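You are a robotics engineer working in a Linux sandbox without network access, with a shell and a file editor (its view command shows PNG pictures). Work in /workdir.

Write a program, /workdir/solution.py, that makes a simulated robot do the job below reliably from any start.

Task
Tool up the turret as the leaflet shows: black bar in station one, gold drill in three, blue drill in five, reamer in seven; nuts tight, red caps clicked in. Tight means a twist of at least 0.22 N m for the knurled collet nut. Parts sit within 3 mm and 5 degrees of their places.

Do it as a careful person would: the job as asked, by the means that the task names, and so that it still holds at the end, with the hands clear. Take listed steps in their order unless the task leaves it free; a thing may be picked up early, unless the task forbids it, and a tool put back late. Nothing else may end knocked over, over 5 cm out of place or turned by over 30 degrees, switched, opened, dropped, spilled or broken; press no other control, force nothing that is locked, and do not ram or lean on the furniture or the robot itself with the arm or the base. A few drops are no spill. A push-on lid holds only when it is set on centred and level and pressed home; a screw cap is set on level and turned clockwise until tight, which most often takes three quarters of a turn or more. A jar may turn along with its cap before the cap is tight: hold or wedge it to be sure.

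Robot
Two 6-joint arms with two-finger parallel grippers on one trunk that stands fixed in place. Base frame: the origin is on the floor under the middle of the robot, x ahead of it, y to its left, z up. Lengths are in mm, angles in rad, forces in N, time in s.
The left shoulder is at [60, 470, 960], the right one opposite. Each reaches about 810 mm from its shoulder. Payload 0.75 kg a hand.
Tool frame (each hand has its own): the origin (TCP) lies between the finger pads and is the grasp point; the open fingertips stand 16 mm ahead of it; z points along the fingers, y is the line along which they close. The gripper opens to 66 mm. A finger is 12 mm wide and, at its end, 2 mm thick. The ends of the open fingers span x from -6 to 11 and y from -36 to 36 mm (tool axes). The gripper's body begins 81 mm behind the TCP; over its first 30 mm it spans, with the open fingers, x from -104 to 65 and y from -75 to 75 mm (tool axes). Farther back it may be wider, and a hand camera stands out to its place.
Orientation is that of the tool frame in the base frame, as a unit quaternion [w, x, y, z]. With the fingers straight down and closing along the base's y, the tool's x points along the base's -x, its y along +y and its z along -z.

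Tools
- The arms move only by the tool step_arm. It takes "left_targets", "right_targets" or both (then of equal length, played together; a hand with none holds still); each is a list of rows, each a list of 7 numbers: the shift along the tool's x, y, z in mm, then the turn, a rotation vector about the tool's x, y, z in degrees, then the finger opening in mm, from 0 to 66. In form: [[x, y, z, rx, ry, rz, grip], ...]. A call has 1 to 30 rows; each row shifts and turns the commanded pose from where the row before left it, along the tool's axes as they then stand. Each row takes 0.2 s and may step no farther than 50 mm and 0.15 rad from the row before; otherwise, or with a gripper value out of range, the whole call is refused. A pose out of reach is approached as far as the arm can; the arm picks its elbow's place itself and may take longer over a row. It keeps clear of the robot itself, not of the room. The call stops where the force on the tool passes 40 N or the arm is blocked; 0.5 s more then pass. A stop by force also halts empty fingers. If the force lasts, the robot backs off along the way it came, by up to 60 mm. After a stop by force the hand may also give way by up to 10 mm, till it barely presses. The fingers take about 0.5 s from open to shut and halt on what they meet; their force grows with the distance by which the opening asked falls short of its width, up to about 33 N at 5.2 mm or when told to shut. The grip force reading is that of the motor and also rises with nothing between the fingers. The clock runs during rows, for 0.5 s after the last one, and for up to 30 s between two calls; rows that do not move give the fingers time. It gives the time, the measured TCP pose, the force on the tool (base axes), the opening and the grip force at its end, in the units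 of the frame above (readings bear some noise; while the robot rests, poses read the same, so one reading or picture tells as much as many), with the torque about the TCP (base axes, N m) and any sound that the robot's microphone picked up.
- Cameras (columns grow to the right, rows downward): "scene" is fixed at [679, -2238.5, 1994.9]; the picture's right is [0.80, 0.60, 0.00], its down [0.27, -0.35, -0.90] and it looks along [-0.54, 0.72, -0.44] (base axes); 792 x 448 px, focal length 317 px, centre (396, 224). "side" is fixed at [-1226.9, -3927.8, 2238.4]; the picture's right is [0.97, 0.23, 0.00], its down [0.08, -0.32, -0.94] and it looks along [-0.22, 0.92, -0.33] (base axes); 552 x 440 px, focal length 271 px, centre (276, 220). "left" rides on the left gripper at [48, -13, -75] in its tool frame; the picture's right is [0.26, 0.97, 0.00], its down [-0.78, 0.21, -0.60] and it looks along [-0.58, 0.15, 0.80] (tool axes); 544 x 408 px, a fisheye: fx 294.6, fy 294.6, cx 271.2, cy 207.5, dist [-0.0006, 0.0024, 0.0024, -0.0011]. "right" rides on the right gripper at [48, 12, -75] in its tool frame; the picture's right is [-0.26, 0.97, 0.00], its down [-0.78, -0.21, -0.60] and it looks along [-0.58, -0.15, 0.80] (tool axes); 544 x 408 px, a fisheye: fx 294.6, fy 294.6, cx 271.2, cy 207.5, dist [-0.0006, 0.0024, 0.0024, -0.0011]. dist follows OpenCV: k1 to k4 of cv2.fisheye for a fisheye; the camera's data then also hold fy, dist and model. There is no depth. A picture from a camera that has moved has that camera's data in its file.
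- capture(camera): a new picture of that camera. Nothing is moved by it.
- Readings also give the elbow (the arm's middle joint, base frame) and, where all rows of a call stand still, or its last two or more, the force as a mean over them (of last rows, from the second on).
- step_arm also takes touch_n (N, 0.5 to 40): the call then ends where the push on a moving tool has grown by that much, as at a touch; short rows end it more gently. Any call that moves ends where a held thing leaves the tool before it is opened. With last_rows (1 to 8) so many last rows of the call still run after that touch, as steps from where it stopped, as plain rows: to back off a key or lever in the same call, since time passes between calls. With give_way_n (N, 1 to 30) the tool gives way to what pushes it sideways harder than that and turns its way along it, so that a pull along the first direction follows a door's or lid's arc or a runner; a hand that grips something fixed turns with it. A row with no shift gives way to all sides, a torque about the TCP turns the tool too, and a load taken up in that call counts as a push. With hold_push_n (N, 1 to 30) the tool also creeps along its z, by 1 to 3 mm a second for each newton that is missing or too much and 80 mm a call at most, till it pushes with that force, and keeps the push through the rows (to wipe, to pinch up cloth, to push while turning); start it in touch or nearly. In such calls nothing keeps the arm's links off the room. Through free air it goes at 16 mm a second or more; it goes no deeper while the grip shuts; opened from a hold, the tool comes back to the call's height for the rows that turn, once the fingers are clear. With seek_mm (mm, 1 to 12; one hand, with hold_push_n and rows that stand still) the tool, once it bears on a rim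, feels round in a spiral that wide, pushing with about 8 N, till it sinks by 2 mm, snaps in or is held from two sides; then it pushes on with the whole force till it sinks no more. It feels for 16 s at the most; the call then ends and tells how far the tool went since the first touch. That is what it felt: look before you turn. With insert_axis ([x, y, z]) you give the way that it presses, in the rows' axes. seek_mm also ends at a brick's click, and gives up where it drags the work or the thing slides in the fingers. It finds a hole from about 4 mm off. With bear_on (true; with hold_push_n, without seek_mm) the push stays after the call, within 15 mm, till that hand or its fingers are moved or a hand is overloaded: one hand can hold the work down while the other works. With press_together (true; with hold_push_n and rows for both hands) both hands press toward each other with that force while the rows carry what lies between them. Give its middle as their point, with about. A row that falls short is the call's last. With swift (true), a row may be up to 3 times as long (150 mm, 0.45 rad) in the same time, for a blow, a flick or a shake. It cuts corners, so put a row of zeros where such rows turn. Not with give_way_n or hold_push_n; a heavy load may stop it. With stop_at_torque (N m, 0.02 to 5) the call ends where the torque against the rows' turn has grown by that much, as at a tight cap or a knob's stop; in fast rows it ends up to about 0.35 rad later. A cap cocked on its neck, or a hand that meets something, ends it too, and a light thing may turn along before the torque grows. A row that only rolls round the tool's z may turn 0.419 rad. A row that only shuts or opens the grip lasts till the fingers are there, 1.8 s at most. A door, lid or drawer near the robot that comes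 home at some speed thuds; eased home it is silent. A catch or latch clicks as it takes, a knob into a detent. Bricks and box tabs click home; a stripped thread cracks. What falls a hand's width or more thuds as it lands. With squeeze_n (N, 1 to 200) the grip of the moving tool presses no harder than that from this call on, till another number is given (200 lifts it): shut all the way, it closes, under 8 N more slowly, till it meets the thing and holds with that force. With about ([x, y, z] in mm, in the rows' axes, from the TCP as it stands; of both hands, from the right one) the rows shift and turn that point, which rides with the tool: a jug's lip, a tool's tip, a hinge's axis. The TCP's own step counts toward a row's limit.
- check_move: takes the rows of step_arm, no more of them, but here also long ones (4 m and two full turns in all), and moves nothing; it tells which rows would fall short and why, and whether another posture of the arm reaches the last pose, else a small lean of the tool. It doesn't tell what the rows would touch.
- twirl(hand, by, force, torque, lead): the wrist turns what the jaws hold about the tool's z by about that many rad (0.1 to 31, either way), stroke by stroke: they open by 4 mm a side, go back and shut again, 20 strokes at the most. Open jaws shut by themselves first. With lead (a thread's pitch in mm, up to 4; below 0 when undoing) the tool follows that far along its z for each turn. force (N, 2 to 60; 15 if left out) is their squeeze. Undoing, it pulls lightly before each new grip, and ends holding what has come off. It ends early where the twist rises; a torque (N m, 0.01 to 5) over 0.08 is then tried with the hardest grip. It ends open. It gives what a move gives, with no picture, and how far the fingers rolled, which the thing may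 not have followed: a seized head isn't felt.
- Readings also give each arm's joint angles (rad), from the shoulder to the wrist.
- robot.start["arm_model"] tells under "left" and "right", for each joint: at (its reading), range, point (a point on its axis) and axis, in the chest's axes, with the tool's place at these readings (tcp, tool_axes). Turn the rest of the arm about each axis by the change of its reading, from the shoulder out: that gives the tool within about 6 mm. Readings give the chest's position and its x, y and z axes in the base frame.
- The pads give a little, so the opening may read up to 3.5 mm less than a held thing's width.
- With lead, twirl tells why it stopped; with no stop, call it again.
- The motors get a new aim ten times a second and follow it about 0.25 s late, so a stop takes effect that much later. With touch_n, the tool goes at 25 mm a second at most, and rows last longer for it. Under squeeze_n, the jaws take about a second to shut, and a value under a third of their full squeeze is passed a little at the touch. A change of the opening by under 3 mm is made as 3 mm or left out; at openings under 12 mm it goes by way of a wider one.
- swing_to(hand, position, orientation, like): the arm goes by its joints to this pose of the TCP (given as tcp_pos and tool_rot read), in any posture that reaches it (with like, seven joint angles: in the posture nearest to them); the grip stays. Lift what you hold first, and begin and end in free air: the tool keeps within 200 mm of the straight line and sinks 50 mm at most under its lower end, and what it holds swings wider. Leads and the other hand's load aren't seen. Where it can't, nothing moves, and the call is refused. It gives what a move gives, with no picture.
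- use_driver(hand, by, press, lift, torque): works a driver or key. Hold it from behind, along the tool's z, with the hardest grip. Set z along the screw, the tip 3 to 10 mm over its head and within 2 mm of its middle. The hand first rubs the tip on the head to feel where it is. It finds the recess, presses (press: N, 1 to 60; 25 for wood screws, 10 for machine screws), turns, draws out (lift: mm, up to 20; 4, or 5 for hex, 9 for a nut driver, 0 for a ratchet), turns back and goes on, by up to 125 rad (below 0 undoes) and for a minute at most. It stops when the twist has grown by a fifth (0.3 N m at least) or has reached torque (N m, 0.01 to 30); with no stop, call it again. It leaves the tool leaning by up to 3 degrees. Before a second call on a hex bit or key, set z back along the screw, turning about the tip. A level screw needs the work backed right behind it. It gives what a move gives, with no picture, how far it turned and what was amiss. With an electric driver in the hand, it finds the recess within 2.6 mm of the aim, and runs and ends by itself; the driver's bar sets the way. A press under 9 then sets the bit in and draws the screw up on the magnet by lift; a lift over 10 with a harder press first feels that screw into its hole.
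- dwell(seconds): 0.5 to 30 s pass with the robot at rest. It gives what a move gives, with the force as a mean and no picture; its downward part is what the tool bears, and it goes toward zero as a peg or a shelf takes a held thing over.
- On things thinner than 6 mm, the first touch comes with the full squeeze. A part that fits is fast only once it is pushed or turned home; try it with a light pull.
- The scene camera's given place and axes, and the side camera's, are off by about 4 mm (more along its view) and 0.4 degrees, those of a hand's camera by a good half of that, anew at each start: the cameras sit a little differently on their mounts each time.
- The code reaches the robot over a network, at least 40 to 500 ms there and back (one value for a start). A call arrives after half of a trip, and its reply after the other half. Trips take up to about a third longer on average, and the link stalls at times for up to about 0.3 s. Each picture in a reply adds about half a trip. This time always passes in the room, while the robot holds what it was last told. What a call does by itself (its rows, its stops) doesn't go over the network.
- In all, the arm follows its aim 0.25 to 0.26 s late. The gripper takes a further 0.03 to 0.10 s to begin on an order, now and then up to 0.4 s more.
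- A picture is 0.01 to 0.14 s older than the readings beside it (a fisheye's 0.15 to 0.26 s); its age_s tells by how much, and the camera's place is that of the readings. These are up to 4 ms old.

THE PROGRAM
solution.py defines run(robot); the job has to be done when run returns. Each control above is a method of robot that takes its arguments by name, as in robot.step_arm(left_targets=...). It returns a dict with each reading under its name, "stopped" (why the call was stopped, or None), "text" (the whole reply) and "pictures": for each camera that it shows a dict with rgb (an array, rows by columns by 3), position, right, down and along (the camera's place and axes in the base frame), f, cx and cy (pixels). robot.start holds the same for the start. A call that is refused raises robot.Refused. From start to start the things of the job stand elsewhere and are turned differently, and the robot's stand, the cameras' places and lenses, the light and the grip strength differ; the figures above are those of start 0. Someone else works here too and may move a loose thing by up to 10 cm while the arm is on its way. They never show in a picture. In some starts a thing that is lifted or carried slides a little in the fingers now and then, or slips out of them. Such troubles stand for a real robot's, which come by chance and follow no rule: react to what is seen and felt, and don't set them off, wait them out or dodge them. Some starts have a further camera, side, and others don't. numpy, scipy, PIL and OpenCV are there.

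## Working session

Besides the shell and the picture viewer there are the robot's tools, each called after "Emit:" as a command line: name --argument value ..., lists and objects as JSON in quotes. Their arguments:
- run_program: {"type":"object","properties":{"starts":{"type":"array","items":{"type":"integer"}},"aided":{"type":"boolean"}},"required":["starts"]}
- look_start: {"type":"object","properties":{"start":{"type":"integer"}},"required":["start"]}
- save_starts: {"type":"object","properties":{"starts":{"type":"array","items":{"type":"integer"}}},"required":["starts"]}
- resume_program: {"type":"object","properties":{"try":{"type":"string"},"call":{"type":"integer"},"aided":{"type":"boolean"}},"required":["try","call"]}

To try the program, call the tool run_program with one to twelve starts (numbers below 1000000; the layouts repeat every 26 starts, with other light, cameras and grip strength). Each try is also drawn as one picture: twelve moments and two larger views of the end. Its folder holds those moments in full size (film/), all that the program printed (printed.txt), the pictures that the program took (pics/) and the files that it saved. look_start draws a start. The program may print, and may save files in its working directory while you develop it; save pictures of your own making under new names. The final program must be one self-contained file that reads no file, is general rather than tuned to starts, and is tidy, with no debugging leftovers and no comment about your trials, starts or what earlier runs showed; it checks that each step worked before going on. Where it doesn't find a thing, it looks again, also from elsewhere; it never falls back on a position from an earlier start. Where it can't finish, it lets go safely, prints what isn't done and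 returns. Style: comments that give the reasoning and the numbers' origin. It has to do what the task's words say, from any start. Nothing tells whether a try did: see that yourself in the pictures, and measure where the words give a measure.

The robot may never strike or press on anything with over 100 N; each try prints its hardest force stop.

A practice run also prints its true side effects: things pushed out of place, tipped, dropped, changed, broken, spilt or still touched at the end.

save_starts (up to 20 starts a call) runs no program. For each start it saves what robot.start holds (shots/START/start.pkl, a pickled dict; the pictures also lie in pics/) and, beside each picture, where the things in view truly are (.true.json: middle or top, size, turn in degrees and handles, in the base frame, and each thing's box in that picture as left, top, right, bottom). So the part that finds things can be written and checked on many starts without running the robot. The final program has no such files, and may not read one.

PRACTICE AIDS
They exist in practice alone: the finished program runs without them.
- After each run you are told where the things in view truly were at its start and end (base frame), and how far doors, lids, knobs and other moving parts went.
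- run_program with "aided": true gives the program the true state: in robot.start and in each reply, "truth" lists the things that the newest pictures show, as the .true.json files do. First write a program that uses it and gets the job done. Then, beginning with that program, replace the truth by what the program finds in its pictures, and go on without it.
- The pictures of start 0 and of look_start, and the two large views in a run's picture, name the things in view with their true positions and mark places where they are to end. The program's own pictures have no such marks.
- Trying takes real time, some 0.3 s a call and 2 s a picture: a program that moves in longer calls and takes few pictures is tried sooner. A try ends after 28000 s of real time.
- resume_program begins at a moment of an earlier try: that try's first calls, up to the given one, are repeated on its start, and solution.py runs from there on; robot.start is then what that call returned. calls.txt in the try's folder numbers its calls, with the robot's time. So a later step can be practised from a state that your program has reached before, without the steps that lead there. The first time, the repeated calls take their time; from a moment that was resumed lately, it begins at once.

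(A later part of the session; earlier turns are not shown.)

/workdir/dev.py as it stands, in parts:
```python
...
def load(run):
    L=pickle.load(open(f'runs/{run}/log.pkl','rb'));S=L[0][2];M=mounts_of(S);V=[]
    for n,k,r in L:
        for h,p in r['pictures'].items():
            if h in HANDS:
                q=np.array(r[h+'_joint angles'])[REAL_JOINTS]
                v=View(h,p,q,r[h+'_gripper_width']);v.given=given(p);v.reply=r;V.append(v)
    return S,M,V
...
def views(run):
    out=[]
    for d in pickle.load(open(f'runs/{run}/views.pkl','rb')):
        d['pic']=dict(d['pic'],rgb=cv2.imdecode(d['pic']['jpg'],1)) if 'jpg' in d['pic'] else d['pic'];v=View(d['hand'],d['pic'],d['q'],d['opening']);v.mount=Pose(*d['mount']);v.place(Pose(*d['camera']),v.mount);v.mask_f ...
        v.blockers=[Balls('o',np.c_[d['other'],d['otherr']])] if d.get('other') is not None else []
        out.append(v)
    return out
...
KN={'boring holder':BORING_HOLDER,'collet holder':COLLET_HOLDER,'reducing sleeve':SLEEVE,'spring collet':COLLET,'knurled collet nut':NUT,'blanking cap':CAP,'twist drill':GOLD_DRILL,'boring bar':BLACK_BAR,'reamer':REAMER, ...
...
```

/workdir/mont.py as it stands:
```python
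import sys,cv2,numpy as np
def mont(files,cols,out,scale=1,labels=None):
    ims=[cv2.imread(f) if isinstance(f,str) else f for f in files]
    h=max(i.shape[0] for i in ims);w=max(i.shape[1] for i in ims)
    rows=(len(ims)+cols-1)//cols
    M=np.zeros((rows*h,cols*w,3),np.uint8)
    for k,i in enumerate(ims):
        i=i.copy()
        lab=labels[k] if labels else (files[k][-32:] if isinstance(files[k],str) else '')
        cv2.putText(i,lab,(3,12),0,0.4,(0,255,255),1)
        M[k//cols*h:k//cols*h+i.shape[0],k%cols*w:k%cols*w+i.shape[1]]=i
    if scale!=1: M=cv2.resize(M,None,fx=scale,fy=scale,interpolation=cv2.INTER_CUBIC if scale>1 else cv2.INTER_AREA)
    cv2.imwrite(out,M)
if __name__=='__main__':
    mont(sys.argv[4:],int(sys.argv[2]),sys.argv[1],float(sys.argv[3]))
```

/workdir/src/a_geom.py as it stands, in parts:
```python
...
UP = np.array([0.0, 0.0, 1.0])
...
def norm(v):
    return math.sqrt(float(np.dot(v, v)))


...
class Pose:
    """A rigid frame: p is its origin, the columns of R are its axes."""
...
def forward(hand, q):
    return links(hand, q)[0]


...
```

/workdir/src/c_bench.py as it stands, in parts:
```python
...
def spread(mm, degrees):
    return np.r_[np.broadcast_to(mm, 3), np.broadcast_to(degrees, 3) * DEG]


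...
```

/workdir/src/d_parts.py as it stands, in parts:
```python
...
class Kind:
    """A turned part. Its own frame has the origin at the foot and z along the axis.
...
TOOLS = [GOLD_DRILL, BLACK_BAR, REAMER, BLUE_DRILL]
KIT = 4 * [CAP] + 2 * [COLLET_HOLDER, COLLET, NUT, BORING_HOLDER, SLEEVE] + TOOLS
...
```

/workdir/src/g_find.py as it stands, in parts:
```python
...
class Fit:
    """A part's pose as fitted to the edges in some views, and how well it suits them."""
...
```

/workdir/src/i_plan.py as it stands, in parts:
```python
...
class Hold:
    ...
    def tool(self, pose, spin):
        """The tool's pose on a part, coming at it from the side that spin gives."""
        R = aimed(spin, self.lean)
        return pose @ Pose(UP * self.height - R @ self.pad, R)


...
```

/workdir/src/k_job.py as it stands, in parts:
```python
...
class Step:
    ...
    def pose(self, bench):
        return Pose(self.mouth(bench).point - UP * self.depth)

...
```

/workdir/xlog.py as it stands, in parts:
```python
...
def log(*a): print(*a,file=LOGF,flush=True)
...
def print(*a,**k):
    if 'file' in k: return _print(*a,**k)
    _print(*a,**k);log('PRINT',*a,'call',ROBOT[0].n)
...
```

```bash
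cd /workdir; ulimit -v 3000000; cat > t73.py <<'EOF'
from dev import *
S=pickle.load(open(f'runs/{sys.argv[1]}/servo.pkl','rb'));a,b=map(int,sys.argv[2:4])
np.set_printoptions(precision=1)
for s in S:
    if a<=s['call']<=b:
        h=s['hand'];p0,g,p=(forward(h,s[k]).p for k in('q0','goal','q'))
        print(s['call'],'z0 %.0f'%p0[2],'want',g-p0,'got',p-p0,'dq want',((s['goal']-s['q0'])*1e3).round()[[1,2,4]],'got',((s['q']-s['q0'])*1e3).round()[[1,2,4]],'q',s['q'][[1,2,4]].round(2).tolist(),'F',s['F'].round())
EOF
python3 t73.py 057_start147 262 330; sed -n 85,100p runs/057_start147/log.txt | cut -c1-250
```

```text
263 z0 848 want [  4.7   5.9 -12.7] got [  3.9   3.  -16.7] dq want [ 56. -72.  14.] got [ 53. -54.   3.] q [1.02, 0.92, 0.41] F [-16. -10.   4.]
264 z0 831 want [ 8.1 12.9 -6.2] got [ 8.7 14.  -5.9] dq want [  83. -144.   47.] got [  91. -161.   58.] q [1.11, 0.75, 0.47] F [-18. -12.   4.]
265 z0 825 want [ 4.9  6.6 -7.9] got [ 5.5  6.6 -9. ] dq want [  64. -102.   29.] got [  72. -116.   37.] q [1.19, 0.64, 0.51] F [-19. -14.   4.]
267 z0 816 want [-0.1  0.   8. ] got [-1.6 -1.   0.3] dq want [-15.   3.  11.] got [-4. -2. 19.] q [1.18, 0.64, 0.52] F [ 21.  13. -11.]
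268 z0 816 want [3.6 2.2 8. ] got [-0.7  2.4  2.1] dq want [ -5.  -2. -22.] got [ -3.   8. -12.] q [1.18, 0.65, 0.5] F [-5. -3. -7.]
269 z0 818 want [ 3.7 -0.5  7.9] got [ 2.8 -1.5  1.6] dq want [-7. -7. -4.] got [-1. -3. -7.] q [1.18, 0.64, 0.5] F [ -2.  -1. -10.]
270 z0 820 want [1. 1. 8.] got [0.8 0.1 1.3] dq want [-9. -4.  5.] got [-0. -2. -2.] q [1.18, 0.64, 0.49] F [ 22.  14. -16.]
271 z0 821 want [0.3 1.  8. ] got [-1.6  0.5  0.7] dq want [-11.  -1.   8.] got [-0. -5. 16.] q [1.18, 0.64, 0.51] F [  7.   7. -15.]
273 z0 822 want [2.1 0.6 7.9] got [-0.4 -0.9 -5.6] dq want [-11.   3.  -9.] got [  2.  16. -20.] q [1.18, 0.65, 0.49] F [ 22.  13. -12.]
274 z0 817 want [2.7 1.5 7.9] got [1.5 1.7 6.3] dq want [ -2. -17.   2.] got [ -1. -18.   8.] q [1.18, 0.64, 0.5] F [-6. -4. -9.]
276 z0 823 want [-1.1 -1.3 15.3] got [-4.4 -3.2 -6.4] dq want [-33.  11.  29.] got [-7. 19. 18.] q [1.17, 0.65, 0.52] F [ 27.  17. -14.]
277 z0 816 want [5.6 3.  8. ] got [2.6 2.8 8.2] dq want [  5. -18. -24.] got [ -1. -13.  -5.] q [1.17, 0.64, 0.51] F [-16.  -9.  -2.]
279 z0 825 want [-0.1  0.1  8. ] got [-1.9 -1.8 -5.7] dq want [-14.   2.  11.] got [2. 8. 5.] q [1.17, 0.65, 0.52] F [15.  9. -9.]
280 z0 819 want [4. 3. 8.] got [2.1 3.7 7.6] dq want [  2. -14. -16.] got [  1. -13.  -8.] q [1.17, 0.64, 0.51] F [-20. -13.   2.]
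282 z0 827 want [-0.3 -1.8  8. ] got [-3.5 -5.2 -9.8] dq want [-20.   7.  17.] got [-2. 18. 17.] q [1.17, 0.65, 0.53] F [  0.   0. -10.]
283 z0 817 want [5.4 4.5 8. ] got [ 5.5  4.6 11.3] dq want [  8. -20. -28.] got [  1. -17. -27.] q [1.17, 0.64, 0.5] F [-21. -12.   2.]
284 z0 828 want [-2.3 -1.2  8. ] got [-3.5 -1.5 -5.9] dq want [-21.   6.  30.] got [ 1.  7. 16.] q [1.17, 0.64, 0.52] F [ 27.  18. -16.]
286 z0 822 want [3.4 1.4 7.9] got [2.7 1.5 7.4] dq want [ -4.  -8. -10.] got [  1. -21.   6.] q [1.17, 0.62, 0.52] F [-6. -3. -2.]
288 z0 830 want [-1.6 -1.1 16. ] got [ -6.   -5.  -12.8] dq want [-37.  18.  22.] got [-3. 27. 20.] q [1.17, 0.65, 0.54] F [ 30.  19. -17.]
290 z0 817 want [6.8 4.9 8. ] got [ 4.8  3.  -0.6] dq want [  9. -17. -44.] got [ 17. -14. -36.] q [1.19, 0.64, 0.51] F [-19. -13.   4.]
291 z0 816 want [2.  1.9 7.9] got [0.9 1.8 1.3] dq want [-7. -3. -8.] got [  2.  -0. -13.] q [1.19, 0.64, 0.49] F [ 7.  5. -9.]
292 z0 817 want [-0.1  0.   8. ] got [-0.9 -1.8 -0.9] dq want [-15.   4.  10.] got [-7. 12.  2.] q [1.18, 0.65, 0.49] F [ 25.  15. -15.]
293 z0 816 want [3. 3. 8.] got [0.  0.1 0.1] dq want [  1. -16.  -6.] got [-0.  1. -1.] q [1.18, 0.65, 0.49] F [-2. -2. -6.]
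294 z0 817 want [2.9 2.9 8. ] got [1.3 4.7 8.3] dq want [  1. -17.  -5.] got [ -0. -12.  -7.] q [1.18, 0.64, 0.49] F [-6. -3. -4.]
296 z0 825 want [-0.7 -2.9 14.5] got [-5.6 -5.4 -8.1] dq want [-33.   5.  37.] got [-12.  27.  28.] q [1.17, 0.66, 0.51] F [ 28.  18. -15.]
297 z0 817 want [7.2 3.6 7.9] got [ 8.1  4.  16.1] dq want [ 13. -32. -25.] got [  0. -30. -23.] q [1.17, 0.63, 0.49] F [-11.  -6.   1.]
298 z0 833 want [-3.3 -1.4  6.5] got [-4.3 -2.  -7.1] dq want [-21.   9.  33.] got [ 0.  9. 23.] q [1.17, 0.64, 0.51] F [ 26.  17. -17.]
299 z0 826 want [3.2 1.6 7.9] got [ 1.8 -0.7  1.4] dq want [ -4.  -6. -13.] got [-2.  2. -9.] q [1.17, 0.64, 0.5] F [ 14.  10. -17.]
300 z0 827 want [1.1 2.1 8. ] got [2.  1.8 7.2] dq want [-6. -6.  0.] got [ -0. -18.   6.] q [1.17, 0.63, 0.51] F [ 11.   8. -17.]
301 z0 834 want [-2.7 -0.6  5. ] got [-2.3 -0.5 -3.4] dq want [-19.  16.  14.] got [-1.  8.  7.] q [1.17, 0.63, 0.52] F [-4. -2. -1.]
302 z0 831 want [-0.1  0.1  8. ] got [-1.5 -1.6 -4.5] dq want [-14.   1.  12.] got [1. 5. 7.] q [1.17, 0.64, 0.52] F [ 21.  14. -11.]
303 z0 827 want [3.6 2.7 8. ] got [1.5 1.6 3.2] dq want [ -0. -11. -17.] got [ -1.   1. -15.] q [1.17, 0.64, 0.51] F [ -4.  -2. -10.]
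304 z0 830 want [1.2 0.7 8. ] got [ 0.4 -0.4  0.8] dq want [-8. -9.  9.] got [ 1. -6.  7.] q [1.17, 0.63, 0.52] F [ 10.   7. -13.]
306 z0 831 want [1.4 1.5 7.9] got [-0.9 -0.9 -3.7] dq want [-8. -4. -2.] got [-1. 14. -9.] q [1.17, 0.65, 0.51] F [16. 10. -9.]
307 z0 827 want [2.6 2.5 8. ] got [0.4 0.7 2. ] dq want [  1. -19.   0.] got [-0. -4.  1.] q [1.17, 0.64, 0.51] F [-19. -12.   0.]
308 z0 829 want [1.6 1.5 8. ] got [2.4 1.7 8.2] dq want [ -4. -13.   6.] got [ -0. -21.   8.] q [1.17, 0.62, 0.52] F [ 3.  1. -9.]
315 z0 837 want [-2.5 -0.9 16. ] got [ -6.7  -5.4 -15.7] dq want [-35.  10.  35.] got [-0. 26. 25.] q [1.17, 0.65, 0.54] F [ 20.  12. -16.]
316 z0 821 want [6.6 5.4 8. ] got [ 6.6  5.6 15.1] dq want [ 12. -22. -40.] got [ -2. -18. -35.] q [1.16, 0.63, 0.51] F [ 0.  0. -6.]
318 z0 836 want [-2.4 -1.2 16. ] got [ -7.3  -6.1 -14.4] dq want [-33.   1.  44.] got [ 0. 14. 47.] q [1.16, 0.64, 0.55] F [ 27.  16. -16.]
327 z0 854 want [-5.3 -7.7  7.7] got [-2.8 -4.2 28.6] dq want [-80. 133. -47.] got [-99. 116. -44.] q [1.06, 0.67, 0.56] F [22. 16. -4.]
328 z0 883 want [-16.  -22.5  -1.7] got [-17.9 -21.5   0.3] dq want [-130.  246.  -69.] got [-140.  262.  -80.] q [0.92, 0.94, 0.48] F [19. 13. -4.]
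329 z0 883 want [-344.  -446.9  201.4] got [-347.  -450.4  202.7] dq want [-1473.  1063.  1117.] got [-1500.  1078.  1104.] q [-0.58, 2.01, 1.59] F [5. 1. 5.]
330 z0 1085 want [   7.7  -55.1 -136.6] got [   9.4  -56.4 -135.6] dq want [  88.  407. -529.] got [  91.  402. -532.] q [-0.47, 2.41, 1.07] F [1. 1. 4.]
PRINT Putting down the collet holder: the collet holder does not come up. call 318
   lower None 0.0,0.0,5.5(0) 0.0,0.0,7.4(-7) 0.0,0.0,8.2(-11) 0.0,0.0,11.1(-17) 0.0,0.0,12.8(-22) 0.0,0.0,13.6(-26) 0.0,0.0,16.3(-31) F [-12.4  -8.7   0.4] lead [ -3.3  -4.5 -31.3] call 324
REVIEW red2 0.76/470 red4 0.78/594 red6 0.79/567 red8 0.78/355 col7 0.69/980
STOCK missing [] odd [('collet holder', array([120., 126.,  22.]), 70)] call 366
STATE 6 call 366 t 525.7
DO the collet holder of station 3 3 f 1
TAKE collet holder left lean 40 h48 spin 355 open 62 cost 4.7 [141.6  98.2   8.8] lift 42.0 call 366 t 525.7
  confirm v [73, 74] [1, 1] a0.70 c1.00 d [ 1.  -0.1 -0. ] T[-0.5  0.1  0.4] t70/70 y-81
  look v75 a0.61 n212 dfoot [ 0.3 -0.6  1.6] dax 0.3 corr [-0.  -0.1  0.3] T[ 0.2 -0.  -1. ] t71/71 y-85
 PUT [-180.  170.    0.] spin 190 cost 0.4 lift 22.0 w 45.5 call 385
  look v76(free) a0.62 n211 dfoot [-0.1  0.1  0.1] dax 0.3 corr [0. 0. 0.] T[-1.  -0.6 -0.2] t0/0 y4
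   feel_down False -0.1,-0.5,18.4(0) 0.5,-0.8,13.5(-0) 0.1,-0.3,9.6(-1) 0.1,-0.1,6.4(-0) 1.4,-1.1,5.1(-1) 1.2,-1.4,2.8(-0) 1.2,-1.0,1.4(-1) 1.2,-1.1,1.5(-3) 1.4,-1.1,1.4(-5) 1.1,-1.0,1.4(-7) 1.2,-1.3,1.5(-10) F [ 6.6 -4.8 10.7] lead [-2.7  1.6 -9.9] 
   lower None 1.2,-1.3,1.5(-10) F [ 6.6 -4.8 10.7] lead [-2.7  1.6 -9.9] call 401
TAKE collet holder right lean 20 h65 spin 60 open 48 cost 0.0 [-180.  170.    0.] lift 22.0 call 405 t 612.3
  confirm v [77, 78] [1, 1] a0.63 c1.00 d [ 1.  -1.9 -0.6] T[ 0.  -0.1  0.8] t0/0 y5
  look v79 a0.65 n166 dfoot [ 0.7  2.5 -0.1] dax 1.6 corr [0.  0.  0.2] T[-0.4 -0.6  0.9] t2/2 y6
```

```bash
cd /workdir; sed -n 128,175p runs/057_start155/log.txt | cut -c1-520
```

```text
 AT the reamer of station 7 v [96] a0.53 c1.00 n81 [ 0.  -0.5 75.2] home True T[-0.1  0.2  0.8] t0/0 y-148 t 866.2
STATE 10 call 559 t 866.2
DO the gold drill of station 3 3 f 0
TAKE gold drill right lean 20 h52 spin 0 open 28 cost 0.1 [  59.4 -192.5    4.9] lift 52.0 call 559 t 866.2
  confirm v [97, 98] [1, 1] a0.62 c1.00 d [5.7 0.9 0.1] T[-2.9 -0.1 -0. ] t0/2 y-90
  look v99 a0.64 n88 dfoot [ -0.   -1.  -15.5] dax 1.2 corr [0.2 0.  0. ] T[-2.9 -0.9  7.7] t0/1 y-84
 PUT [  0.3 -83.7  77.2] spin 40 cost 0.0 lift 62.0 w 10.9 call 575
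  look v100 a0.60 n87 dfoot [-0.3 -0.1  0.4] dax 0.9 corr [-0.  -0.   0.1] T[-2.2 -1.5  7.3] t1/1 y-61
  mouth [-0.9  0.  -0.1] a0.39 T[ 1.7  0.6 -1.1] t0/0 y10
   feel_down True -0.8,1.0,19.6(0) 1.0,0.8,13.1(2) -0.7,-0.9,6.6(2) 0.5,-0.2,5.7(-2) 0.8,0.0,3.4(-2) 0.2,-0.6,0.8(0) 0.7,-0.4,-1.3(-0) -0.1,-0.9,-4.8(1) F [-0.6 -0.3  2.8] lead [0. 0. 0.] call 586
   lower None -1.1,-0.8,33.1(0) 1.2,0.6,29.1(-6) 6.5,4.6,28.6(-16) 11.4,8.4,27.2(-24) F [ 7.4  6.8 16.1] lead [ -8.6  -6.5 -24.1] call 589
  look v101 a0.61 n92 dfoot [-7.7 -6.6 -0.5] dax 7.3 corr [-0.1  0.   0.1] T[-0.7 -0.2  9.3] t12/6 y-61
  mouth [-1.1 -0.2 -0.1] a0.43 T[ 1.9  0.8 -1.1] t0/0 y11
   feel_down True 1.5,0.8,15.3(0) 0.6,-0.1,11.2(-1) 0.1,0.0,9.1(-2) 0.2,-0.1,7.0(-1) -0.6,0.3,4.7(-0) -0.5,0.8,3.4(-1) -0.7,0.9,2.5(-2) 0.2,1.8,2.7(-4) -0.4,1.4,1.2(-5) -0.3,1.6,-0.3(-1) -0.1,1.4,-1.3(-1) 0.1,1.1,-3.2(-2) -0.2,0.7,-5.1(-1) F [2.3 3.2 4. ] lead [0. 0. 0.] call 609
   lower None -1.3,0.5,32.8(0) -0.5,0.8,27.4(-5) 3.8,4.3,27.1(-10) 9.1,8.6,25.7(-18) 12.2,11.1,24.9(-25) F [ 3.8  5.  17.6] lead [ -8.5  -6.9 -24.8] call 613
  look v102 a0.56 n96 dfoot [-8.  -7.7  0. ] dax 8.9 corr [-0.1  0.   0.2] T[0.6 0.5 9.9] t17/8 y-61
  mouth [0.1 0.9 0.1] a0.55 T[ 0.7 -0.3 -1.3] t0/0 y11
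   feel_down True -0.7,0.5,14.3(0) 0.3,1.0,13.5(-4) 0.4,0.9,11.4(-6) 0.3,0.8,9.4(-8) 0.8,0.9,9.1(-3) 0.2,-0.2,5.9(-3) 1.0,0.8,6.3(-3) 1.0,0.4,4.4(-3) 1.2,0.6,2.1(-0) 0.6,-0.3,-0.3(-0) 0.1,-0.5,-2.0(-1) 0.2,-0.5,-4.3(-0) F [1.7 1.8 3.9] lead [0. 0. 0.] call 633
   lower None 0.3,0.4,33.8(0) 1.7,0.5,26.1(-2) 5.1,3.5,25.4(-9) 10.0,7.5,24.1(-18) 12.9,9.6,23.0(-23) F [-1.6 -0.6 14.4] lead [ -7.2  -6.  -22.9] call 637
  look v103 a0.54 n93 dfoot [-5.7 -6.1  0. ] dax 6.3 corr [-0.  -0.1 -0. ] T[ 0.6  0.6 11.8] t18/5 y-61
  mouth [0. 0. 0.] a0.33 T[ 0.8  0.6 -1.2] t0/0 y12
   feel_down True 0.1,0.9,13.4(0) 0.8,2.0,13.5(-5) 0.4,0.9,11.0(-6) 1.3,0.5,10.4(-3) 1.5,0.6,9.1(-5) 1.0,-0.5,6.9(-6) 1.2,-0.7,6.0(-2) 1.4,-1.1,4.0(-2) 0.9,-1.9,1.5(0) 1.4,-2.0,-1.0(-0) 1.4,-2.6,-2.9(-1) 1.1,-0.8,-6.0(1) F [2.7 0.  3.3] lead [0. 0. 0.] call 657
   lower None 1.1,-0.8,32.0(0) 2.5,1.1,24.9(-3) 6.4,4.2,24.3(-9) 11.1,8.1,22.9(-18) 13.3,10.0,21.8(-22) F [ 4.8  2.9 14.8] lead [ -7.   -6.1 -21.8] call 661
PRINT At the gold drill of station 3: the gold drill does not go in. call 666
  look v104 a0.52 n80 dfoot [-7.  -6.9 -1.1] dax 7.2 corr [ 0.  -0.1  0.2] T[ 1.9  0.9 13.2] t21/5 y-61
 PUT [  60.  -302.5    5. ] spin 110 cost 0.7 lift 52.0 w 10.9 call 670
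  look v105 a0.52 n76 dfoot [ 1.1 -4.5 -0.8] dax 3.2 corr [ 0.1 -0.3 -0.1] T[-0.6  1.9 14.3] t16/3 y9
   feel_down True -1.5,0.1,14.8(0) -1.1,0.2,11.6(-2) -0.8,0.2,8.3(-1) 1.3,0.1,5.9(-0) 2.6,-0.3,5.3(-2) 4.1,-0.1,3.5(-3) 2.6,0.0,0.2(1) 0.9,0.2,-2.2(-0) 0.9,0.3,-4.3(-0) F [6.1 0.1 1.2] lead [0. 0. 0.] call 683
   lower None 0.9,0.3,23.7(0) 1.2,0.3,16.4(-3) 2.1,1.5,12.7(-6) 2.3,3.7,12.2(-12) 2.8,4.4,11.9(-15) 1.8,8.2,10.9(-17) F [-3.  -0.1 16. ] lead [ -0.   -5.7 -16.9] call 688
  look v106 a0.67 n67 dfoot [  4.2 -20.4   9.3] dax 19.3 corr [ 0.  -0.3 -0.1] T[-0.6  2.9  9.1] t20/19 y7
   feel_down True -0.5,0.2,16.6(0) -0.1,0.2,12.9(-1) 0.2,0.4,10.9(-2) -0.2,0.8,7.3(-2) -0.7,0.4,3.0(2) 0.7,-0.0,0.8(-0) 1.1,0.3,-0.4(-1) 2.3,-0.0,-1.6(-3) 2.4,0.0,-4.2(-3) F [ 2.3 -0.4  2.7] lead [0. 0. 0.] call 704
   lower None 2.4,0.0,23.8(0) 0.2,0.6,14.4(-1) 1.7,1.1,14.4(-10) 2.6,1.4,14.4(-14) F [-16.7   1.4  17.2] lead [ -1.9   0.1 -14.4] call 707
  look v107 a0.65 n66 dfoot [-0.1 -0.2  0.5] dax 0.1 corr [ 0.1 -0.1 -0.3] T[0.1 0.3 8.9] t1/0 y7
   feel_down True -1.5,-0.8,18.1(0) -0.3,-0.6,15.7(-3) -0.6,-0.2,10.5(-2) -0.1,-0.4,7.8(-1) -0.5,0.0,5.0(0) -0.7,0.1,1.7(1) -0.3,-0.2,-1.2(0) -0.3,-0.0,-2.4(-1) 0.0,0.0,-6.1(1) F [-18.3   1.4   4.1] lead [0. 0. 0.] call 722
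   lower None 0.0,0.0,21.9(0) 1.0,0.1,14.8(-3) 2.3,0.5,14.7(-10) 3.1,1.0,14.9(-15) F [-20.4  -1.4  19.3] lead [ -1.7  -0.1 -14.9] call 725
  look v108 a0.65 n67 dfoot [-0.3 -0.1  0.3] dax 0.6 corr [-0.1  0.  -0. ] T[-0.6  0.2  8.4] t0/1 y8
   feel_down True 0.1,-0.3,21.6(0) -1.1,0.1,12.6(4) 0.2,0.0,8.7(-0) 0.6,0.0,5.9(-0) 1.9,0.0,5.4(-2) 2.5,-0.2,4.4(-3) 2.2,0.0,1.9(-3) 1.2,0.4,-1.2(1) 0.1,0.7,-5.2(1) F [-2.2  0.1  3.4] lead [0. 0. 0.] call 740
   lower None 0.1,0.7,22.8(0) -0.1,-0.1,15.0(-2) 1.7,0.7,15.0(-10) 2.9,0.9,15.0(-15) F [-15.4  -0.3  19.5] lead [ -2.4  -0.2 -15. ] call 743
PRINT Putting down the gold drill: the gold drill does not go in. call 747
  look v109 a0.65 n66 dfoot [0.3 0.  0.2] dax 0.6 corr [ 0.  -0.1 -0. ] T[ 0.2 -0.6  8.2] t1/1 y8
 PUT [  0.3 -83.7  77.2] spin 110 cost 1.0 lift 62.0 w 10.9 call 751
  look v110 a0.73 n66 dfoot [-0.2  1.3  0.3] dax 0.6 corr [-0.   0.1  0.1] T[ 0.3 -1.2  8.5] t1/1 y8
  mouth [0. 0. 0.] a0.00 T[ 0.8  1.6 -1.2] t0/0 y13
   feel_down True 0.7,0.8,22.2(0) -0.1,0.8,17.0(0) 0.2,0.8,11.9(0) -0.2,0.7,9.0(-1) -0.9,0.5,5.7(0) -1.1,0.3,2.8(0) -1.6,0.2,-2.0(2) -2.1,0.3,-4.9(0) F [-7.9 -1.9  2.3] lead [0. 0. 0.] call 762
   lower None -2.1,0.3,33.1(0) -0.9,1.2,28.7(-5) 0.2,1.4,16.7(-4) 0.1,1.1,6.8(-0) -0.2,1.3,-0.8(1) -0.1,1.4,-4.1(0) -0.2,1.4,-7.1(0) -0.8,1.8,-9.2(-1) -0.5,2.2,-9.2(-3) -0.1,3.1,-9.0(-6) F [-13.3  -5.4  10.7] lead [-0.8 -0.5 -6. ] call 771
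 AT the gold drill of station 3 v [123, 125, 117, 126] a0.60 c1.00 n296 [-0.2  0.2 76.4] home True T[ 0.2 -0.3 -0.4] t0/0 y8 t 1187.7
REVIEW red2 0.79/566 red4 0.72/373 red6 0.78/349 red8 0.80/499 col7 0.55/351 col3 0.64/564 spr7 0.57/155 spr3 0.59/315 rea7 0.64/162
STOCK missing [] odd [] call 811
```

```bash
cd /workdir; cat > t74.py <<'EOF'
import re,sys,glob,numpy as np
for f in sorted(glob.glob(f'runs/{sys.argv[1]}_start*/log.txt')):
    take=''
    for l in open(f):
        if l.startswith('TAKE'): take=l[5:45]
        m=re.search(r'(look|confirm) v.*(?:dfoot|d) \[([^\]]*)\].* T\[([^\]]*)\] t(\d+)/(\d+)',l)
        if m:
            d,T=(np.array(m[k].split(),float) for k in(2,3))
            if (np.linalg.norm(T)>2.2 and np.linalg.norm(T)<30) or np.linalg.norm(d)>4.5 or 3<abs(int(m[4])-int(m[5]))<150: print(f[14:18],take.ljust(41),re.sub(r'corr \[[^\]]*\]','',l.strip())[:110])
EOF
python3 t74.py 057 | grep -v "^155/ gold"
```

```text
132/ red cap right lean 30 h26 spin 80 open 4  confirm v [53, 54] [1, 0] a0.71 c1.00 d [-0.3 -0.5  0.5] T[ 53.8 285.2  -0.5] t68/0 y-40
132/ red cap right lean 30 h26 spin 80 open 4  look v55(free) a0.64 n83 dfoot [-0.3 -0.8  0.7] dax 0.6  T[ 53.1 284.3 -25.4] t68/0 y-40
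132/ spring collet right lean 30 h36 spin 30   look v90 a0.60 n95 dfoot [ 1.  -2.2 -1.1] dax 1.0  T[-1.6  2.6  1.8] t1/1 y12
132/ collet nut right lean 30 h15 spin 40 ope  look v110 a0.57 n97 dfoot [ 0.1 -0.  -0. ] dax 0.4  T[-1.5 -1.6 -1.5] t1/1 y70
132/ blue drill right lean 30 h52 spin 320 op  look v148 a0.62 n72 dfoot [ 0.2 -0.2 -0.3] dax 0.7  T[-2.2 -1.4  0.5] t1/1 y61
132/ black bar right lean 30 h52 spin 120 ope  look v153 a0.78 n92 dfoot [-0. -0. -0.] dax 0.3  T[-0.9  1.9  0.7] t1/1 y-60
132/ black bar right lean 30 h52 spin 120 ope  look v154 a0.75 n91 dfoot [-0.5  1.1  0.5] dax 1.9  T[-1.   2.4  0.3] t2/2 y-60
133/ collet holder left lean 30 h65 spin 320   confirm v [48, 49] [1, 0] a0.36 c1.00 d [ 0.  -0.3  0.7] T[ 64.6  75.5 -15.5] t69/0 y-82
133/ collet holder left lean 30 h65 spin 0 op  look v70(free) a0.64 n162 dfoot [ -3.8  -4.  -12.3] dax 11.7  T[-0.4 -1.1  0.5] t59/58 y-103
133/ reamer right lean 60 h52 spin 120 open 2  look v90(free) a0.56 n78 dfoot [-1.7 -0.5  1.2] dax 3.2  T[-2.2  0.3  0.2] t1/2 y-92
133/ reamer right lean 60 h52 spin 120 open 2  look v91 a0.82 n77 dfoot [ 0.4  0.7 -0.3] dax 1.9  T[-1.6 -1.4  1.1] t2/2 y-44
133/ gold drill right lean 30 h52 spin 310 op  look v96 a0.69 n103 dfoot [-0.3 -0.2  0. ] dax 0.6  T[-2.1 -1.9 -0.8] t1/1 y-54
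137/ red cap left lean 20 h26 spin 300 open 4  confirm v [42, 43] [1, 1] a0.72 c1.00 d [5.1 2.4 0.2] T[-0.1 -0.4 -0. ] t0/0 y32
137/ spring collet left lean 20 h36 spin 20 o  confirm v [66, 67] [1, 1] a0.54 c1.00 d [ 0.3  4.  -1.4] T[ 0.1 -2.  -2.5] t0/5 y-80
137/ gold drill right lean 40 h52 spin 290 op  look v73 a0.59 n104 dfoot [-0.7  0.5  0.5] dax 1.5  T[-2.8  0.6 -0.4] t1/1 y-90
137/ gold drill right lean 40 h52 spin 290 op  look v74(free) a0.61 n104 dfoot [-1.  -0.4  0.7] dax 1.2  T[-2.9 -0.6 -0.5] t2/1 y-67
137/ gold drill right lean 40 h52 spin 290 op  look v75(free) a0.65 n102 dfoot [0.  0.5 0. ] dax 0.3  T[-2.6 -0.6 -1.1] t3/1 y-67
137/ gold drill right lean 40 h52 spin 290 op  look v76 a0.59 n101 dfoot [-0.  -0.5 -0.3] dax 0.4  T[-2.3  0.3 -1.6] t3/1 y-97
137/ gold drill right lean 30 h52 spin 10 ope  look v84 a0.66 n99 dfoot [-1.5 -0.   0.5] dax 1.7  T[-2.2 -0.5  0.2] t1/0 y-96
137/ gold drill right lean 30 h52 spin 10 ope  look v85 a0.65 n98 dfoot [-0.4 -0.5  0. ] dax 0.4  T[-2.  -1.8 -0.1] t1/1 y-56
137/ reamer right lean 70 h52 spin 140 open 2  look v88(free) a0.62 n80 dfoot [ 0.2 -1.1  1.1] dax 1.6  T[-2.6 -0.   0.5] t1/1 y-89
137/ reamer right lean 70 h52 spin 140 open 2  look v89(free) a0.53 n80 dfoot [ 0.4  0.7 -0.2] dax 0.9  T[-2.2 -2.1  1.1] t2/2 y-27
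137/ reamer right lean 70 h52 spin 140 open 2  look v90(free) a0.56 n80 dfoot [-0.1 -0.   0.4] dax 0.1  T[-2.3 -1.6  0.7] t2/1 y-27
137/ gold drill right lean 30 h52 spin 50 ope  confirm v [92, 93] [1, 1] a0.50 c1.00 d [ 2.7  2.6 -0.2] T[-2.3 -2.2  0.1] t0/1 y-58
137/ blue drill right lean 60 h68 spin 250 op  look v135(free) a0.75 n69 dfoot [1.9 1.8 0.1] dax 0.9  T[-1.6 -1.7 -0.5] t2/1 y-134
137/ blue drill right lean 60 h68 spin 250 op  look v136 a0.72 n71 dfoot [ 0.5  0.4 -0.1] dax 0.4  T[-2.  -2.8 -0.6] t0/1 y-135
137/ blue drill right lean 60 h68 spin 250 op  look v137 a0.73 n71 dfoot [ 0.   0.  -0.2] dax 0.8  T[ 0.  -3.7 -0.8] t1/1 y-85
137/ blue drill right lean 60 h68 spin 250 op  look v138 a0.74 n71 dfoot [ 0.1 -0.4  0.4] dax 0.2  T[ 0.6 -4.6 -0.7] t1/1 y-86
137/ blue drill right lean 60 h68 spin 250 op  look v139 a0.75 n71 dfoot [ 0.2 -0.2  0.2] dax 0.2  T[ 0.1 -4.6 -0.1] t0/0 y-86
137/ blue drill right lean 60 h68 spin 250 op  look v140 a0.75 n71 dfoot [-0.2 -0.1  0.1] dax 0.2  T[-0.1 -4.4 -0.3] t0/0 y-87
137/ blue drill right lean 60 h68 spin 250 op  look v141 a0.73 n71 dfoot [0.5 0.1 0.1] dax 0.5  T[ 0.6 -3.7 -0.6] t1/2 y-87
137/ blue drill right lean 60 h68 spin 250 op  look v142 a0.73 n70 dfoot [-0.3 -1.4  0. ] dax 0.2  T[ 0.3 -2.4 -0.7] t1/0 y-98
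137/ blue drill right lean 30 h52 spin 60 ope  look v169 a0.63 n71 dfoot [-0.3 -0.2 -0.3] dax 1.3  T[-1.2 -1.6 -1.4] t1/1 y-149
137/ black bar right lean 30 h52 spin 260 ope  look v177 a0.69 n91 dfoot [-0.4  2.9 -0.1] dax 0.6  T[ 0.2 -2.5  0.9] t0/0 y-90
137/ black bar right lean 30 h52 spin 260 ope  look v178 a0.69 n91 dfoot [-0.5 -0.5  0.3] dax 1.9  T[-2.6 -2.5 -0.1] t0/2 y-131
143/ collet holder left lean 90 h65 spin 350   look v55 a0.59 n141 dfoot [ 2.3 -3.  -7.8] dax 6.7  T[ 0.7 -0.7  0.1] t63/64 y-117
143/ reamer right lean 50 h52 spin 290 open 2  look v74 a0.55 n91 dfoot [-0.3  2.9  0.5] dax 0.6  T[ 0.5 -2.3  0.8] t1/0 y-93
143/ reamer right lean 50 h52 spin 290 open 2  look v75 a0.60 n91 dfoot [ 0.1 -0.5  0.3] dax 1.3  T[-1.8 -2.3  0. ] t0/1 y-116
143/ boring holder left lean 10 h54 spin 140   look v131 a0.70 n134 dfoot [-4.7  5.3  2.2] dax 5.4  T[-0.3  0.2 -0.1] t6/5 y-16
143/ black bar right lean 30 h52 spin 110 ope  look v159 a0.72 n92 dfoot [-0.2 -0.2 -0. ] dax 0.5  T[-2.1 -2.1 -0.2] t1/0 y14
145/ collet holder left lean 20 h65 spin 60 o  look v60 a0.53 n166 dfoot [-0.6  0.6 -0.5] dax 1.6  T[-0.7  1.1  1.8] t0/1 y-1
145/ spring collet right lean 30 h36 spin 340  confirm v [67, 68] [1, 1] a0.58 c1.00 d [-0.2 -0.5 -0.1] T[-3.  -0.7 -1.5] t0/13 y-157
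145/ spring collet right lean 30 h36 spin 340  look v69 a0.60 n100 dfoot [-8.4 -0.8 -1.3] dax 13.8  T[ 0.6 -0.8 -0.4] t0/1 y-157
145/ reamer left lean 30 h52 spin 300 open 28  look v78 a0.66 n88 dfoot [-0.1  0.6  0.1] dax 3.4  T[-1.5  1.4  1.1] t1/2 y-144
145/ reamer left lean 30 h52 spin 300 open 28  look v79 a0.76 n87 dfoot [-0.1 -0.1  0. ] dax 0.4  T[1.9 1.4 1.1] t1/0 y117
145/ blue drill right lean 40 h52 spin 70 ope  look v128 a0.64 n76 dfoot [-0.2  0.4 -0.1] dax 0.3  T[ 0.8 -2.2 -0.9] t0/1 y-90
147/ reamer right lean 30 h52 spin 280 open 2  look v94 a0.73 n76 dfoot [-1.1  3.8 -0.4] dax 1.6  T[ 0.8 -1.7  1.3] t0/1 y-90
147/ gold drill right lean 20 h52 spin 320 op  confirm v [97, 98] [1, 1] a0.57 c1.00 d [ 7.8  1.9 -0.6] T[-4.4 -1.5  0.9] t0/3 y-90
147/ gold drill right lean 20 h52 spin 320 op  look v99 a0.55 n97 dfoot [-4.6 -1.9  0.9] dax 4.3  T[-4.4 -0.7 -0.4] t1/1 y-89
147/ gold drill right lean 20 h52 spin 320 op  look v100 a0.64 n96 dfoot [-3.4 -1.2 -0.1] dax 3.2  T[-3.6 -1.6 -0.2] t1/3 y-79
147/ blue drill right lean 30 h52 spin 90 ope  look v168 a0.61 n67 dfoot [-0.2 -0.  -0.1] dax 1.2  T[-2.9 -1.   0.7] t2/1 y46
147/ black bar right lean 30 h52 spin 140 ope  look v172 a0.69 n73 dfoot [-0.4 -1.2 -0.2] dax 0.5  T[0.7 2.7 0.8] t1/1 y-89
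147/ black bar right lean 30 h52 spin 140 ope  look v173 a0.70 n79 dfoot [-0.3  0.6  0.8] dax 1.7  T[-1.7  2.8  0.1] t0/2 y-46
148/ gold drill right lean 30 h52 spin 290 op  look v76 a0.69 n101 dfoot [-0.2 -0.2 -0. ] dax 0.2  T[-1.7 -1.4 -0.1] t1/0 y-51
148/ boring holder left lean 30 h54 spin 30 o  look v102 a0.71 n154 dfoot [-6.4  4.1  1.2] dax 4.7  T[-0.8  0.2  0.1] t3/2 y-135
148/ reducing sleeve right lean 30 h38 spin 5  confirm v [137, 138] [1, 1] a0.78 c1.00 d [ 2.6 -3.3  2.2] T[-0.5 -0.8  0.3] t0/0 y-146
148/ blue drill right lean 30 h52 spin 340 op  look v145 a0.61 n71 dfoot [-0.1 -0.1 -0.1] dax 0.7  T[-2.1 -1.4  0.6] t1/0 y49
148/ black bar right lean 30 h52 spin 100 ope  look v153 a0.73 n83 dfoot [-0.6 -0.   0.7] dax 1.9  T[-1.8  1.3  0.1] t1/1 y-90
148/ black bar right lean 30 h52 spin 100 ope  look v154 a0.67 n87 dfoot [-0.2 -0.4  0. ] dax 1.5  T[-3.2 -2.2  0.5] t1/2 y12
149/ collet holder left lean 50 h65 spin 290   look v143 a0.62 n196 dfoot [ 8.  -6.2 -0.6] dax 8.1  T[-0.1 -0.4  0.6] t10/8 y97
149/ gold drill right lean 20 h52 spin 90 ope  confirm v [160, 161] [1, 1] a0.61 c1.00 d [ 8.8  2.  -0.1] T[-4.6 -0.9  0.1] t0/4 y-90
149/ gold drill right lean 20 h52 spin 90 ope  look v162 a0.54 n104 dfoot [-5.9 -2.8  0.1] dax 5.8  T[-3.5 -1.3  0.1] t4/2 y-86
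149/ gold drill right lean 20 h52 spin 90 ope  look v163 a0.61 n99 dfoot [-5.3 -3.4  0.5] dax 5.0  T[-2.  -1.9 -0.9] t3/5 y-67
149/ reducing sleeve right lean 40 h42 spin 2  look v207 a0.62 n110 dfoot [-5.9 -3.   0.8] dax 8.9  T[-0.3  0.3  0.4] t8/9 y-172
149/ blue drill right lean 40 h52 spin 190 op  look v233 a0.65 n76 dfoot [-0.4  2.1  0.1] dax 0.7  T[ 0.  -2.3 -0.4] t0/1 y-88
149/ blue drill right lean 40 h52 spin 190 op  look v234 a0.65 n76 dfoot [ 0.1 -0.1 -0.3] dax 0.7  T[-2.5 -1.6 -0.2] t1/0 y-166
149/ black bar right lean 20 h52 spin 10 open  confirm v [236, 237] [1, 1] a0.68 c0.99 d [ 7.9  1.  -1. ] T[-4.6 -0.3  2. ] t0/3 y-90
149/ black bar right lean 20 h52 spin 10 open  look v238 a0.70 n86 dfoot [-4.4 -1.5 -0.6] dax 4.2  T[-3.7 -0.7  2.4] t1/1 y-90
149/ black bar right lean 20 h52 spin 10 open  look v239 a0.76 n86 dfoot [-0.1 -0.2  0.1] dax 0.5  T[-3.  -2.7  2.7] t3/1 y-57
151/ reamer right lean 40 h52 spin 290 open 2  look v69 a0.81 n87 dfoot [ 0.3  4.5 -0.4] dax 2.0  T[ 0.1 -1.8  1.3] t1/2 y-90
151/ reamer right lean 40 h52 spin 290 open 2  look v70 a0.60 n89 dfoot [-0.5 -1.   0.7] dax 4.4  T[-2.9 -2.7  0.8] t2/4 y-122
151/ gold drill right lean 30 h52 spin 350 op  look v75 a0.64 n100 dfoot [-0.2  0.1 -0.2] dax 0.2  T[-1.  -1.9 -0.6] t1/0 y-125
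151/ black bar right lean 30 h52 spin 290 ope  look v125 a0.73 n92 dfoot [-0.2 -0.5  0.4] dax 1.7  T[-1.6 -2.3 -0.4] t1/2 y-159
153/ red cap right lean 30 h26 spin 280 open   confirm v [47, 48] [1, 1] a0.26 c1.00 d [2.1 3.1 0.1] T[1.9 1.9 0.1] t0/0 y113
153/ reamer right lean 40 h52 spin 220 open 2  look v95 a0.57 n89 dfoot [-1.2 -0.4  0.5] dax 5.0  T[-3.8 -2.7  0.3] t1/4 y-142
153/ gold drill right lean 20 h52 spin 320 op  confirm v [97, 98] [1, 1] a0.62 c1.00 d [7.4 2.3 0.5] T[-3.8 -0.7 -0.3] t0/4 y-90
153/ gold drill right lean 20 h52 spin 320 op  look v99 a0.61 n103 dfoot [-6.  -2.7 -0.5] dax 5.5  T[-2.2 -1.1  1.3] t1/2 y-91
153/ gold drill right lean 20 h52 spin 320 op  look v100 a0.59 n105 dfoot [-0.6 -0.1  0.5] dax 0.5  T[-2.2 -1.4  0.4] t1/0 y-86
153/ blue drill right lean 40 h52 spin 320 op  look v168 a0.64 n76 dfoot [-0.2 -0.  -0.2] dax 0.9  T[-2.5 -0.5 -0.4] t1/1 y178
153/ black bar right lean 30 h52 spin 130 ope  look v173 a0.69 n92 dfoot [-0.3 -0.7  0.4] dax 1.3  T[-2.3 -0.5  0.6] t0/1 y14
154/ reamer right lean 50 h52 spin 310 open 2  look v110 a0.74 n74 dfoot [-0.   0.7  0.1] dax 0.8  T[ 0.7 -2.4  0.3] t0/0 y-88
154/ boring holder left lean 130 h19 spin 280  look v284(free) a0.59 n74 dfoot [ 0.1  1.3 -2.4] dax 1.8  T[-1.8 -0.2  1.9] t152/151 y121
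154/ boring holder left lean 130 h19 spin 280  look v285(free) a0.48 n78 dfoot [-0.2  0.6 -0.1] dax 1.2  T[-2.3 -2.5  0.1] t91/91 y150
154/ blue drill left lean 40 h52 spin 240 ope  look v312 a0.70 n76 dfoot [-0.2  0.1 -0.2] dax 0.9  T[-2.2  1.1  0.3] t1/1 y119
154/ blue drill left lean 40 h52 spin 240 ope  look v313 a0.69 n76 dfoot [ 0.  -0.1  0. ] dax 0.2  T[-1.9  1.2 -0.6] t2/0 y120
154/ black bar right lean 30 h52 spin 100 ope  look v318 a0.74 n73 dfoot [-0.2 -0.4 -1. ] dax 1.9  T[-2.7 -1.7 -0.4] t1/2 y17
155/ collet holder left lean 50 h65 spin 230   look v57 a0.61 n189 dfoot [-1.6  4.8 -0.2] dax 3.8  T[-0.4 -0.2  0.2] t3/3 y65
```

```bash
cd /workdir; cat > t75.py <<'EOF'
import re,sys,glob,numpy as np,collections
C=collections.defaultdict(list)
for f in sorted(glob.glob(f'runs/{sys.argv[1]}_start*/log.txt')):
    take=None;n=0;mouth=False
    for l in list(open(f))+['TAKE x left']:
        if l.startswith('TAKE'):
            if take and n: C[take].append((n,f[14:17]))
            take=re.match(r'TAKE (.*?) (left|right)',l)[1];n=0
        if l.startswith('DRAG'): take=None
        if l.startswith('  look v'): n+=1
for k,v in C.items(): print(k.ljust(16),len(v),collections.Counter(n-1 for n,_ in v).most_common(),[s for n,s in v if n>2])
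EOF
python3 t75.py 057; ulimit -v 3000000; cat > t76.py <<'EOF'
from dev import *
K={k.name:k for k in KIT};R={}
for run in sorted(glob.glob('runs/057_start1*'))[:8]:
    V=views(run[5:])
    for v in V:
        h=v.d['held']
        if not h or K[h[0]] not in TOOLS: continue
        k=K[h[0]];pose=v.tool@Pose(*h[1]);mid=pose(UP*k.length/2)
        c=[t for t in v.d['truth'] if KN.get(t['name']) is k]
        if not c: continue
        T=np.array(c[0]['centre'])-v.d['O']
        if norm(T-mid)>6: continue
        Rr=np.kron(np.eye(2),v.tool.R);doubt=Rr@np.diag(spread([3,0.5,1.5],[1.5,3,1.5])**2)@Rr.T
        row=[(T-mid)@v.tool.R]
        for r in (6,5.9,5.8):
            k2=Kind(k.name,k.colour,[(t,a*r/6,b*r/6) for _,t,a,b in k.sections],0,k.grips)
            f=Fit(k2,pose,doubt,[v],[],(3,2,2));row.append((T-f.middle)@v.tool.R)
        R.setdefault(k.name,[]).append(row)
    del V
for n,r in R.items():
    r=np.array(r);print(n,len(r));print(r.mean(0).round(1).tolist());print(r.std(0).round(1).tolist())
EOF
python3 t76.py
```

```text
red cap          51 [(1, 51)] []
collet holder    28 [(1, 27), (3, 1)] ['155']
spring collet    24 [(1, 24)] []
collet nut       27 [(2, 24), (1, 2), (0, 1)] ['132', '132', '133', '133', '137', '137', '143', '143', '145', '145', '147', '147', '148', '148', '149', '149', '151', '151', '153', '153', '154', '154', '155', '155']
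reamer           13 [(1, 12), (2, 1)] ['137']
gold drill       13 [(1, 12), (11, 1)] ['155']
boring holder    28 [(1, 26), (2, 1), (3, 1)] ['143', '148']
reducing sleeve  24 [(1, 23), (2, 1)] ['149']
blue drill       16 [(1, 15), (2, 1)] ['154']
black bar        11 [(1, 10), (2, 1)] ['132']
reamer 19
[[0.9, -0.1, -1.6], [0.9, -0.1, -1.6], [0.6, -0.1, -1.3], [0.3, -0.2, -0.9]]
[[0.6, 0.4, 0.9], [0.8, 0.4, 1.0], [0.9, 0.4, 1.1], [1.0, 0.4, 1.1]]
gold drill 22
[[2.3, 0.1, -0.9], [2.5, 0.1, -1.0], [1.8, -0.0, -0.7], [1.1, -0.2, -0.3]]
[[0.7, 0.3, 0.5], [0.7, 0.3, 0.5], [0.7, 0.3, 0.5], [0.7, 0.3, 0.5]]
blue drill 31
[[1.6, 0.1, -1.2], [1.9, 0.1, -1.5], [1.5, 0.0, -0.9], [1.1, -0.0, -0.3]]
[[0.7, 0.5, 1.3], [0.7, 0.5, 1.2], [0.7, 0.5, 1.1], [0.6, 0.4, 0.9]]
black bar 17
[[1.9, 0.2, -1.8], [2.2, 0.3, -2.0], [1.6, 0.2, -1.6], [1.1, 0.1, -1.2]]
[[0.8, 0.5, 0.9], [0.8, 0.5, 0.9], [0.8, 0.5, 0.9], [0.9, 0.5, 0.9]]
```

```bash
cd /workdir; sed -n 270,286p runs/057_start155/log.txt | cut -c1-260; sed -n 212,226p runs/057_start155/log.txt | cut -c1-260; grep -h -B4 "left the tool" runs/0[45]*_start*/log.txt | grep "TAKE\|PUT\|!!" | cut -c1-150 | tail -40
```

```text
  look v175 a0.71 n153 dfoot [ 0.3 -0.8 -0.2] dax 0.2 corr [-0.1 -0.2  0.1] T[ 0.1 -0.1 -0.1] t0/0 y108
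 PUT [83.  -0.  25.5] spin 30 cost 3.1 lift 62.0 w 45.4 call 1376
  look v176 a0.70 n154 dfoot [ 0.9  0.4 -0.3] dax 0.9 corr [-0.1  0.1 -0.1] T[-0.7 -0.5  0.2] t0/1 y-155
   feel_down True 0.2,0.8,18.8(0) 1.6,1.5,16.9(-3) -0.1,0.5,9.4(-1) -0.1,0.7,7.6(-1) -0.6,0.2,4.7(0) -0.5,0.5,4.2(-2) 0.2,1.4,4.0(-4) -0.8,0.4,-0.5(-2) -0.6,0.4,-0.4(-3) 1.6,0.9,0.6(-6) 1.6,0.4,-3.1(-5) 1.0,-0.2,-6.8(1) F [ 7.7  6.6 -6.8] lead [0. 0. 0.] call 
   lower None 1.0,-0.2,29.7(0) 1.6,0.5,28.5(-9) 2.1,0.7,22.7(-13) 3.6,1.4,15.3(-2) 3.9,1.6,5.3(-0) 4.0,1.5,0.7(-1) 4.3,1.6,-0.1(-2) 4.8,2.0,-0.3(-5) 4.8,2.0,-0.4(-8) F [-2.6 -2.4  9. ] lead [-0.4 -0.4 -7.8] call 1400
 AT the boring holder of station 5 v [177] a0.78 c1.00 n169 [ 1.   0.5 25.4] home True T[-0.7 -0.3  0.6] t0/1 y-156 t 2279.1
STATE 16 call 1405 t 2279.1
DO the boring holder of station 1 1 f 0
TAKE boring holder left lean 30 h54 spin 140 open 62 cost 0.9 [132.2 134.3  -0.4] lift 22.0 call 1405 t 2279.1
  confirm v [178, 179] [1, 0] a0.77 c1.00 d [-0.   0.3  0.1] T[-0.1  0.4  0.3] t0/0 y-104
      !! 1419 stopped in row 2 (left hand): the held thing left the tool; the commanded pose is now the measured one None
PRINT At the boring holder of station 1: the left arm was stopped in row 2 (left hand): the held thing left the tool; the commanded pose is now the measured one. call 1419
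REVIEW red2 0.80/416 red4 0.79/458 red6 0.81/568 red8 0.78/239 col7 0.63/325 col3 0.74/380 rea7 0.76/131 gol3 0.64/410 col7 0.66/277 col3 0.72/532 bor5 0.88/506
STOCK missing [] odd [('boring holder', array([193.,  46.,  23.]), 90)] call 1460
STATE 17 call 1460 t 2366.4
DO the boring holder of station 1 1 f 1
PRINT At the boring holder of station 1: there is no way to fetch it. call 1460
   wedge 0.23 lead 1.00 tw0 -0.37 push 12>15 maxF 21 -0.12 -0.07 0.20 0.08 0.10 0.18 0.23 0.14 0.07 0.14 w 40.3 [h55.0 rel -69.0 t1 z845.0] call 992
   wedge 0.40 lead -1.00 tw0 -0.11 push -14>-12 maxF 22 0.40 0.25 0.22 0.27 0.18 -0.02 0.03 0.13 0.13 0.09 w 40.3 [h25.0 rel -70.0 t1 z845.0] call 1009
   wedge 0.34 lead 1.00 tw0 -0.28 push 13>15 maxF 22 -0.01 -0.01 -0.00 -0.07 -0.06 0.34 0.30 0.24 0.22 0.17 w 40.3 [h-3.0 rel -71.0 t1 z845.0] call 1026
STATE 13 call 1029 t 1573.3
DO the collet nut of station 3 3 f 0
TAKE collet nut right lean 40 h15 spin 170 open 58 cost 2.6 [-97.8 155.1  -0.1] lift 22.0 call 1029 t 1573.3
  confirm v [138, 139] [1, 1] a0.71 c1.00 d [ 0.7  0.6 -0.2] T[-0.9 -0.7  0.4] t0/0 y-101
  look v140 a0.79 n110 dfoot [0.6 0.4 0. ] dax 0.3 corr [0.1 0.2 0.8] T[-0.6  0.3  1.1] t1/1 y-101
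 PUT [ -0.4 -83.   98.8] spin 110 cost 0.6 lift 112.0 w 40.6 call 1047
      !! 1048 stopped in row 7 (right hand): the held thing left the tool; the commanded pose is now the measured one None
PRINT At the collet nut of station 3: the right arm was stopped in row 7 (right hand): the held thing left the tool; the commanded pose is now the measured one. call 1048
REVIEW red2 0.80/489 red4 0.79/435 red6 0.81/535 red8 0.79/433 col7 0.62/262 col3 0.71/452 spr3 0.64/146 rea7 0.75/298 gol3 0.61/221 col7 0.74/415
STOCK missing [] odd [('collet nut', array([-82., 122.,  21.]), 90)] call 1089
STATE 14 call 1089 t 1668.7
DO the collet nut of station 3 3 f 1
TAKE reducing sleeve right lean 30 h38 spin 40 open 46 cost 0.3 [-159.  -123.2   -0. ] lift 22.0 call 1310 t 2263.4
      !! 1321 stopped in row 2 (right hand): the held thing left the tool; the commanded pose is now the measured one None
TAKE chuck with the reamer left lean 30 h80 spin 320 open 58 cost 0.0 [-0.8 83.4 25.4] lift 62.0 call 134 t 1063.6
      !! 152 stopped in row 1 (left hand): the held thing left the tool; the commanded pose is now the measured one None
TAKE collet holder right lean 30 h65 spin 210 open 48 cost 0.0 [-151.7   68.7    0.2] lift 22.0 call 306 t 512.2
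      !! 322 stopped in row 2 (right hand): the held thing left the tool; the commanded pose is now the measured one None
TAKE collet nut right lean 40 h15 spin 170 open 58 cost 2.6 [-97.8 155.1  -0.1] lift 22.0 call 1029 t 1573.3
 PUT [ -0.4 -83.   98.8] spin 110 cost 0.6 lift 112.0 w 40.6 call 1047
      !! 1048 stopped in row 7 (right hand): the held thing left the tool; the commanded pose is now the measured one None
TAKE boring holder left lean 30 h54 spin 140 open 62 cost 0.9 [132.2 134.3  -0.4] lift 22.0 call 1405 t 2279.1
      !! 1419 stopped in row 2 (left hand): the held thing left the tool; the commanded pose is now the measured one None
```

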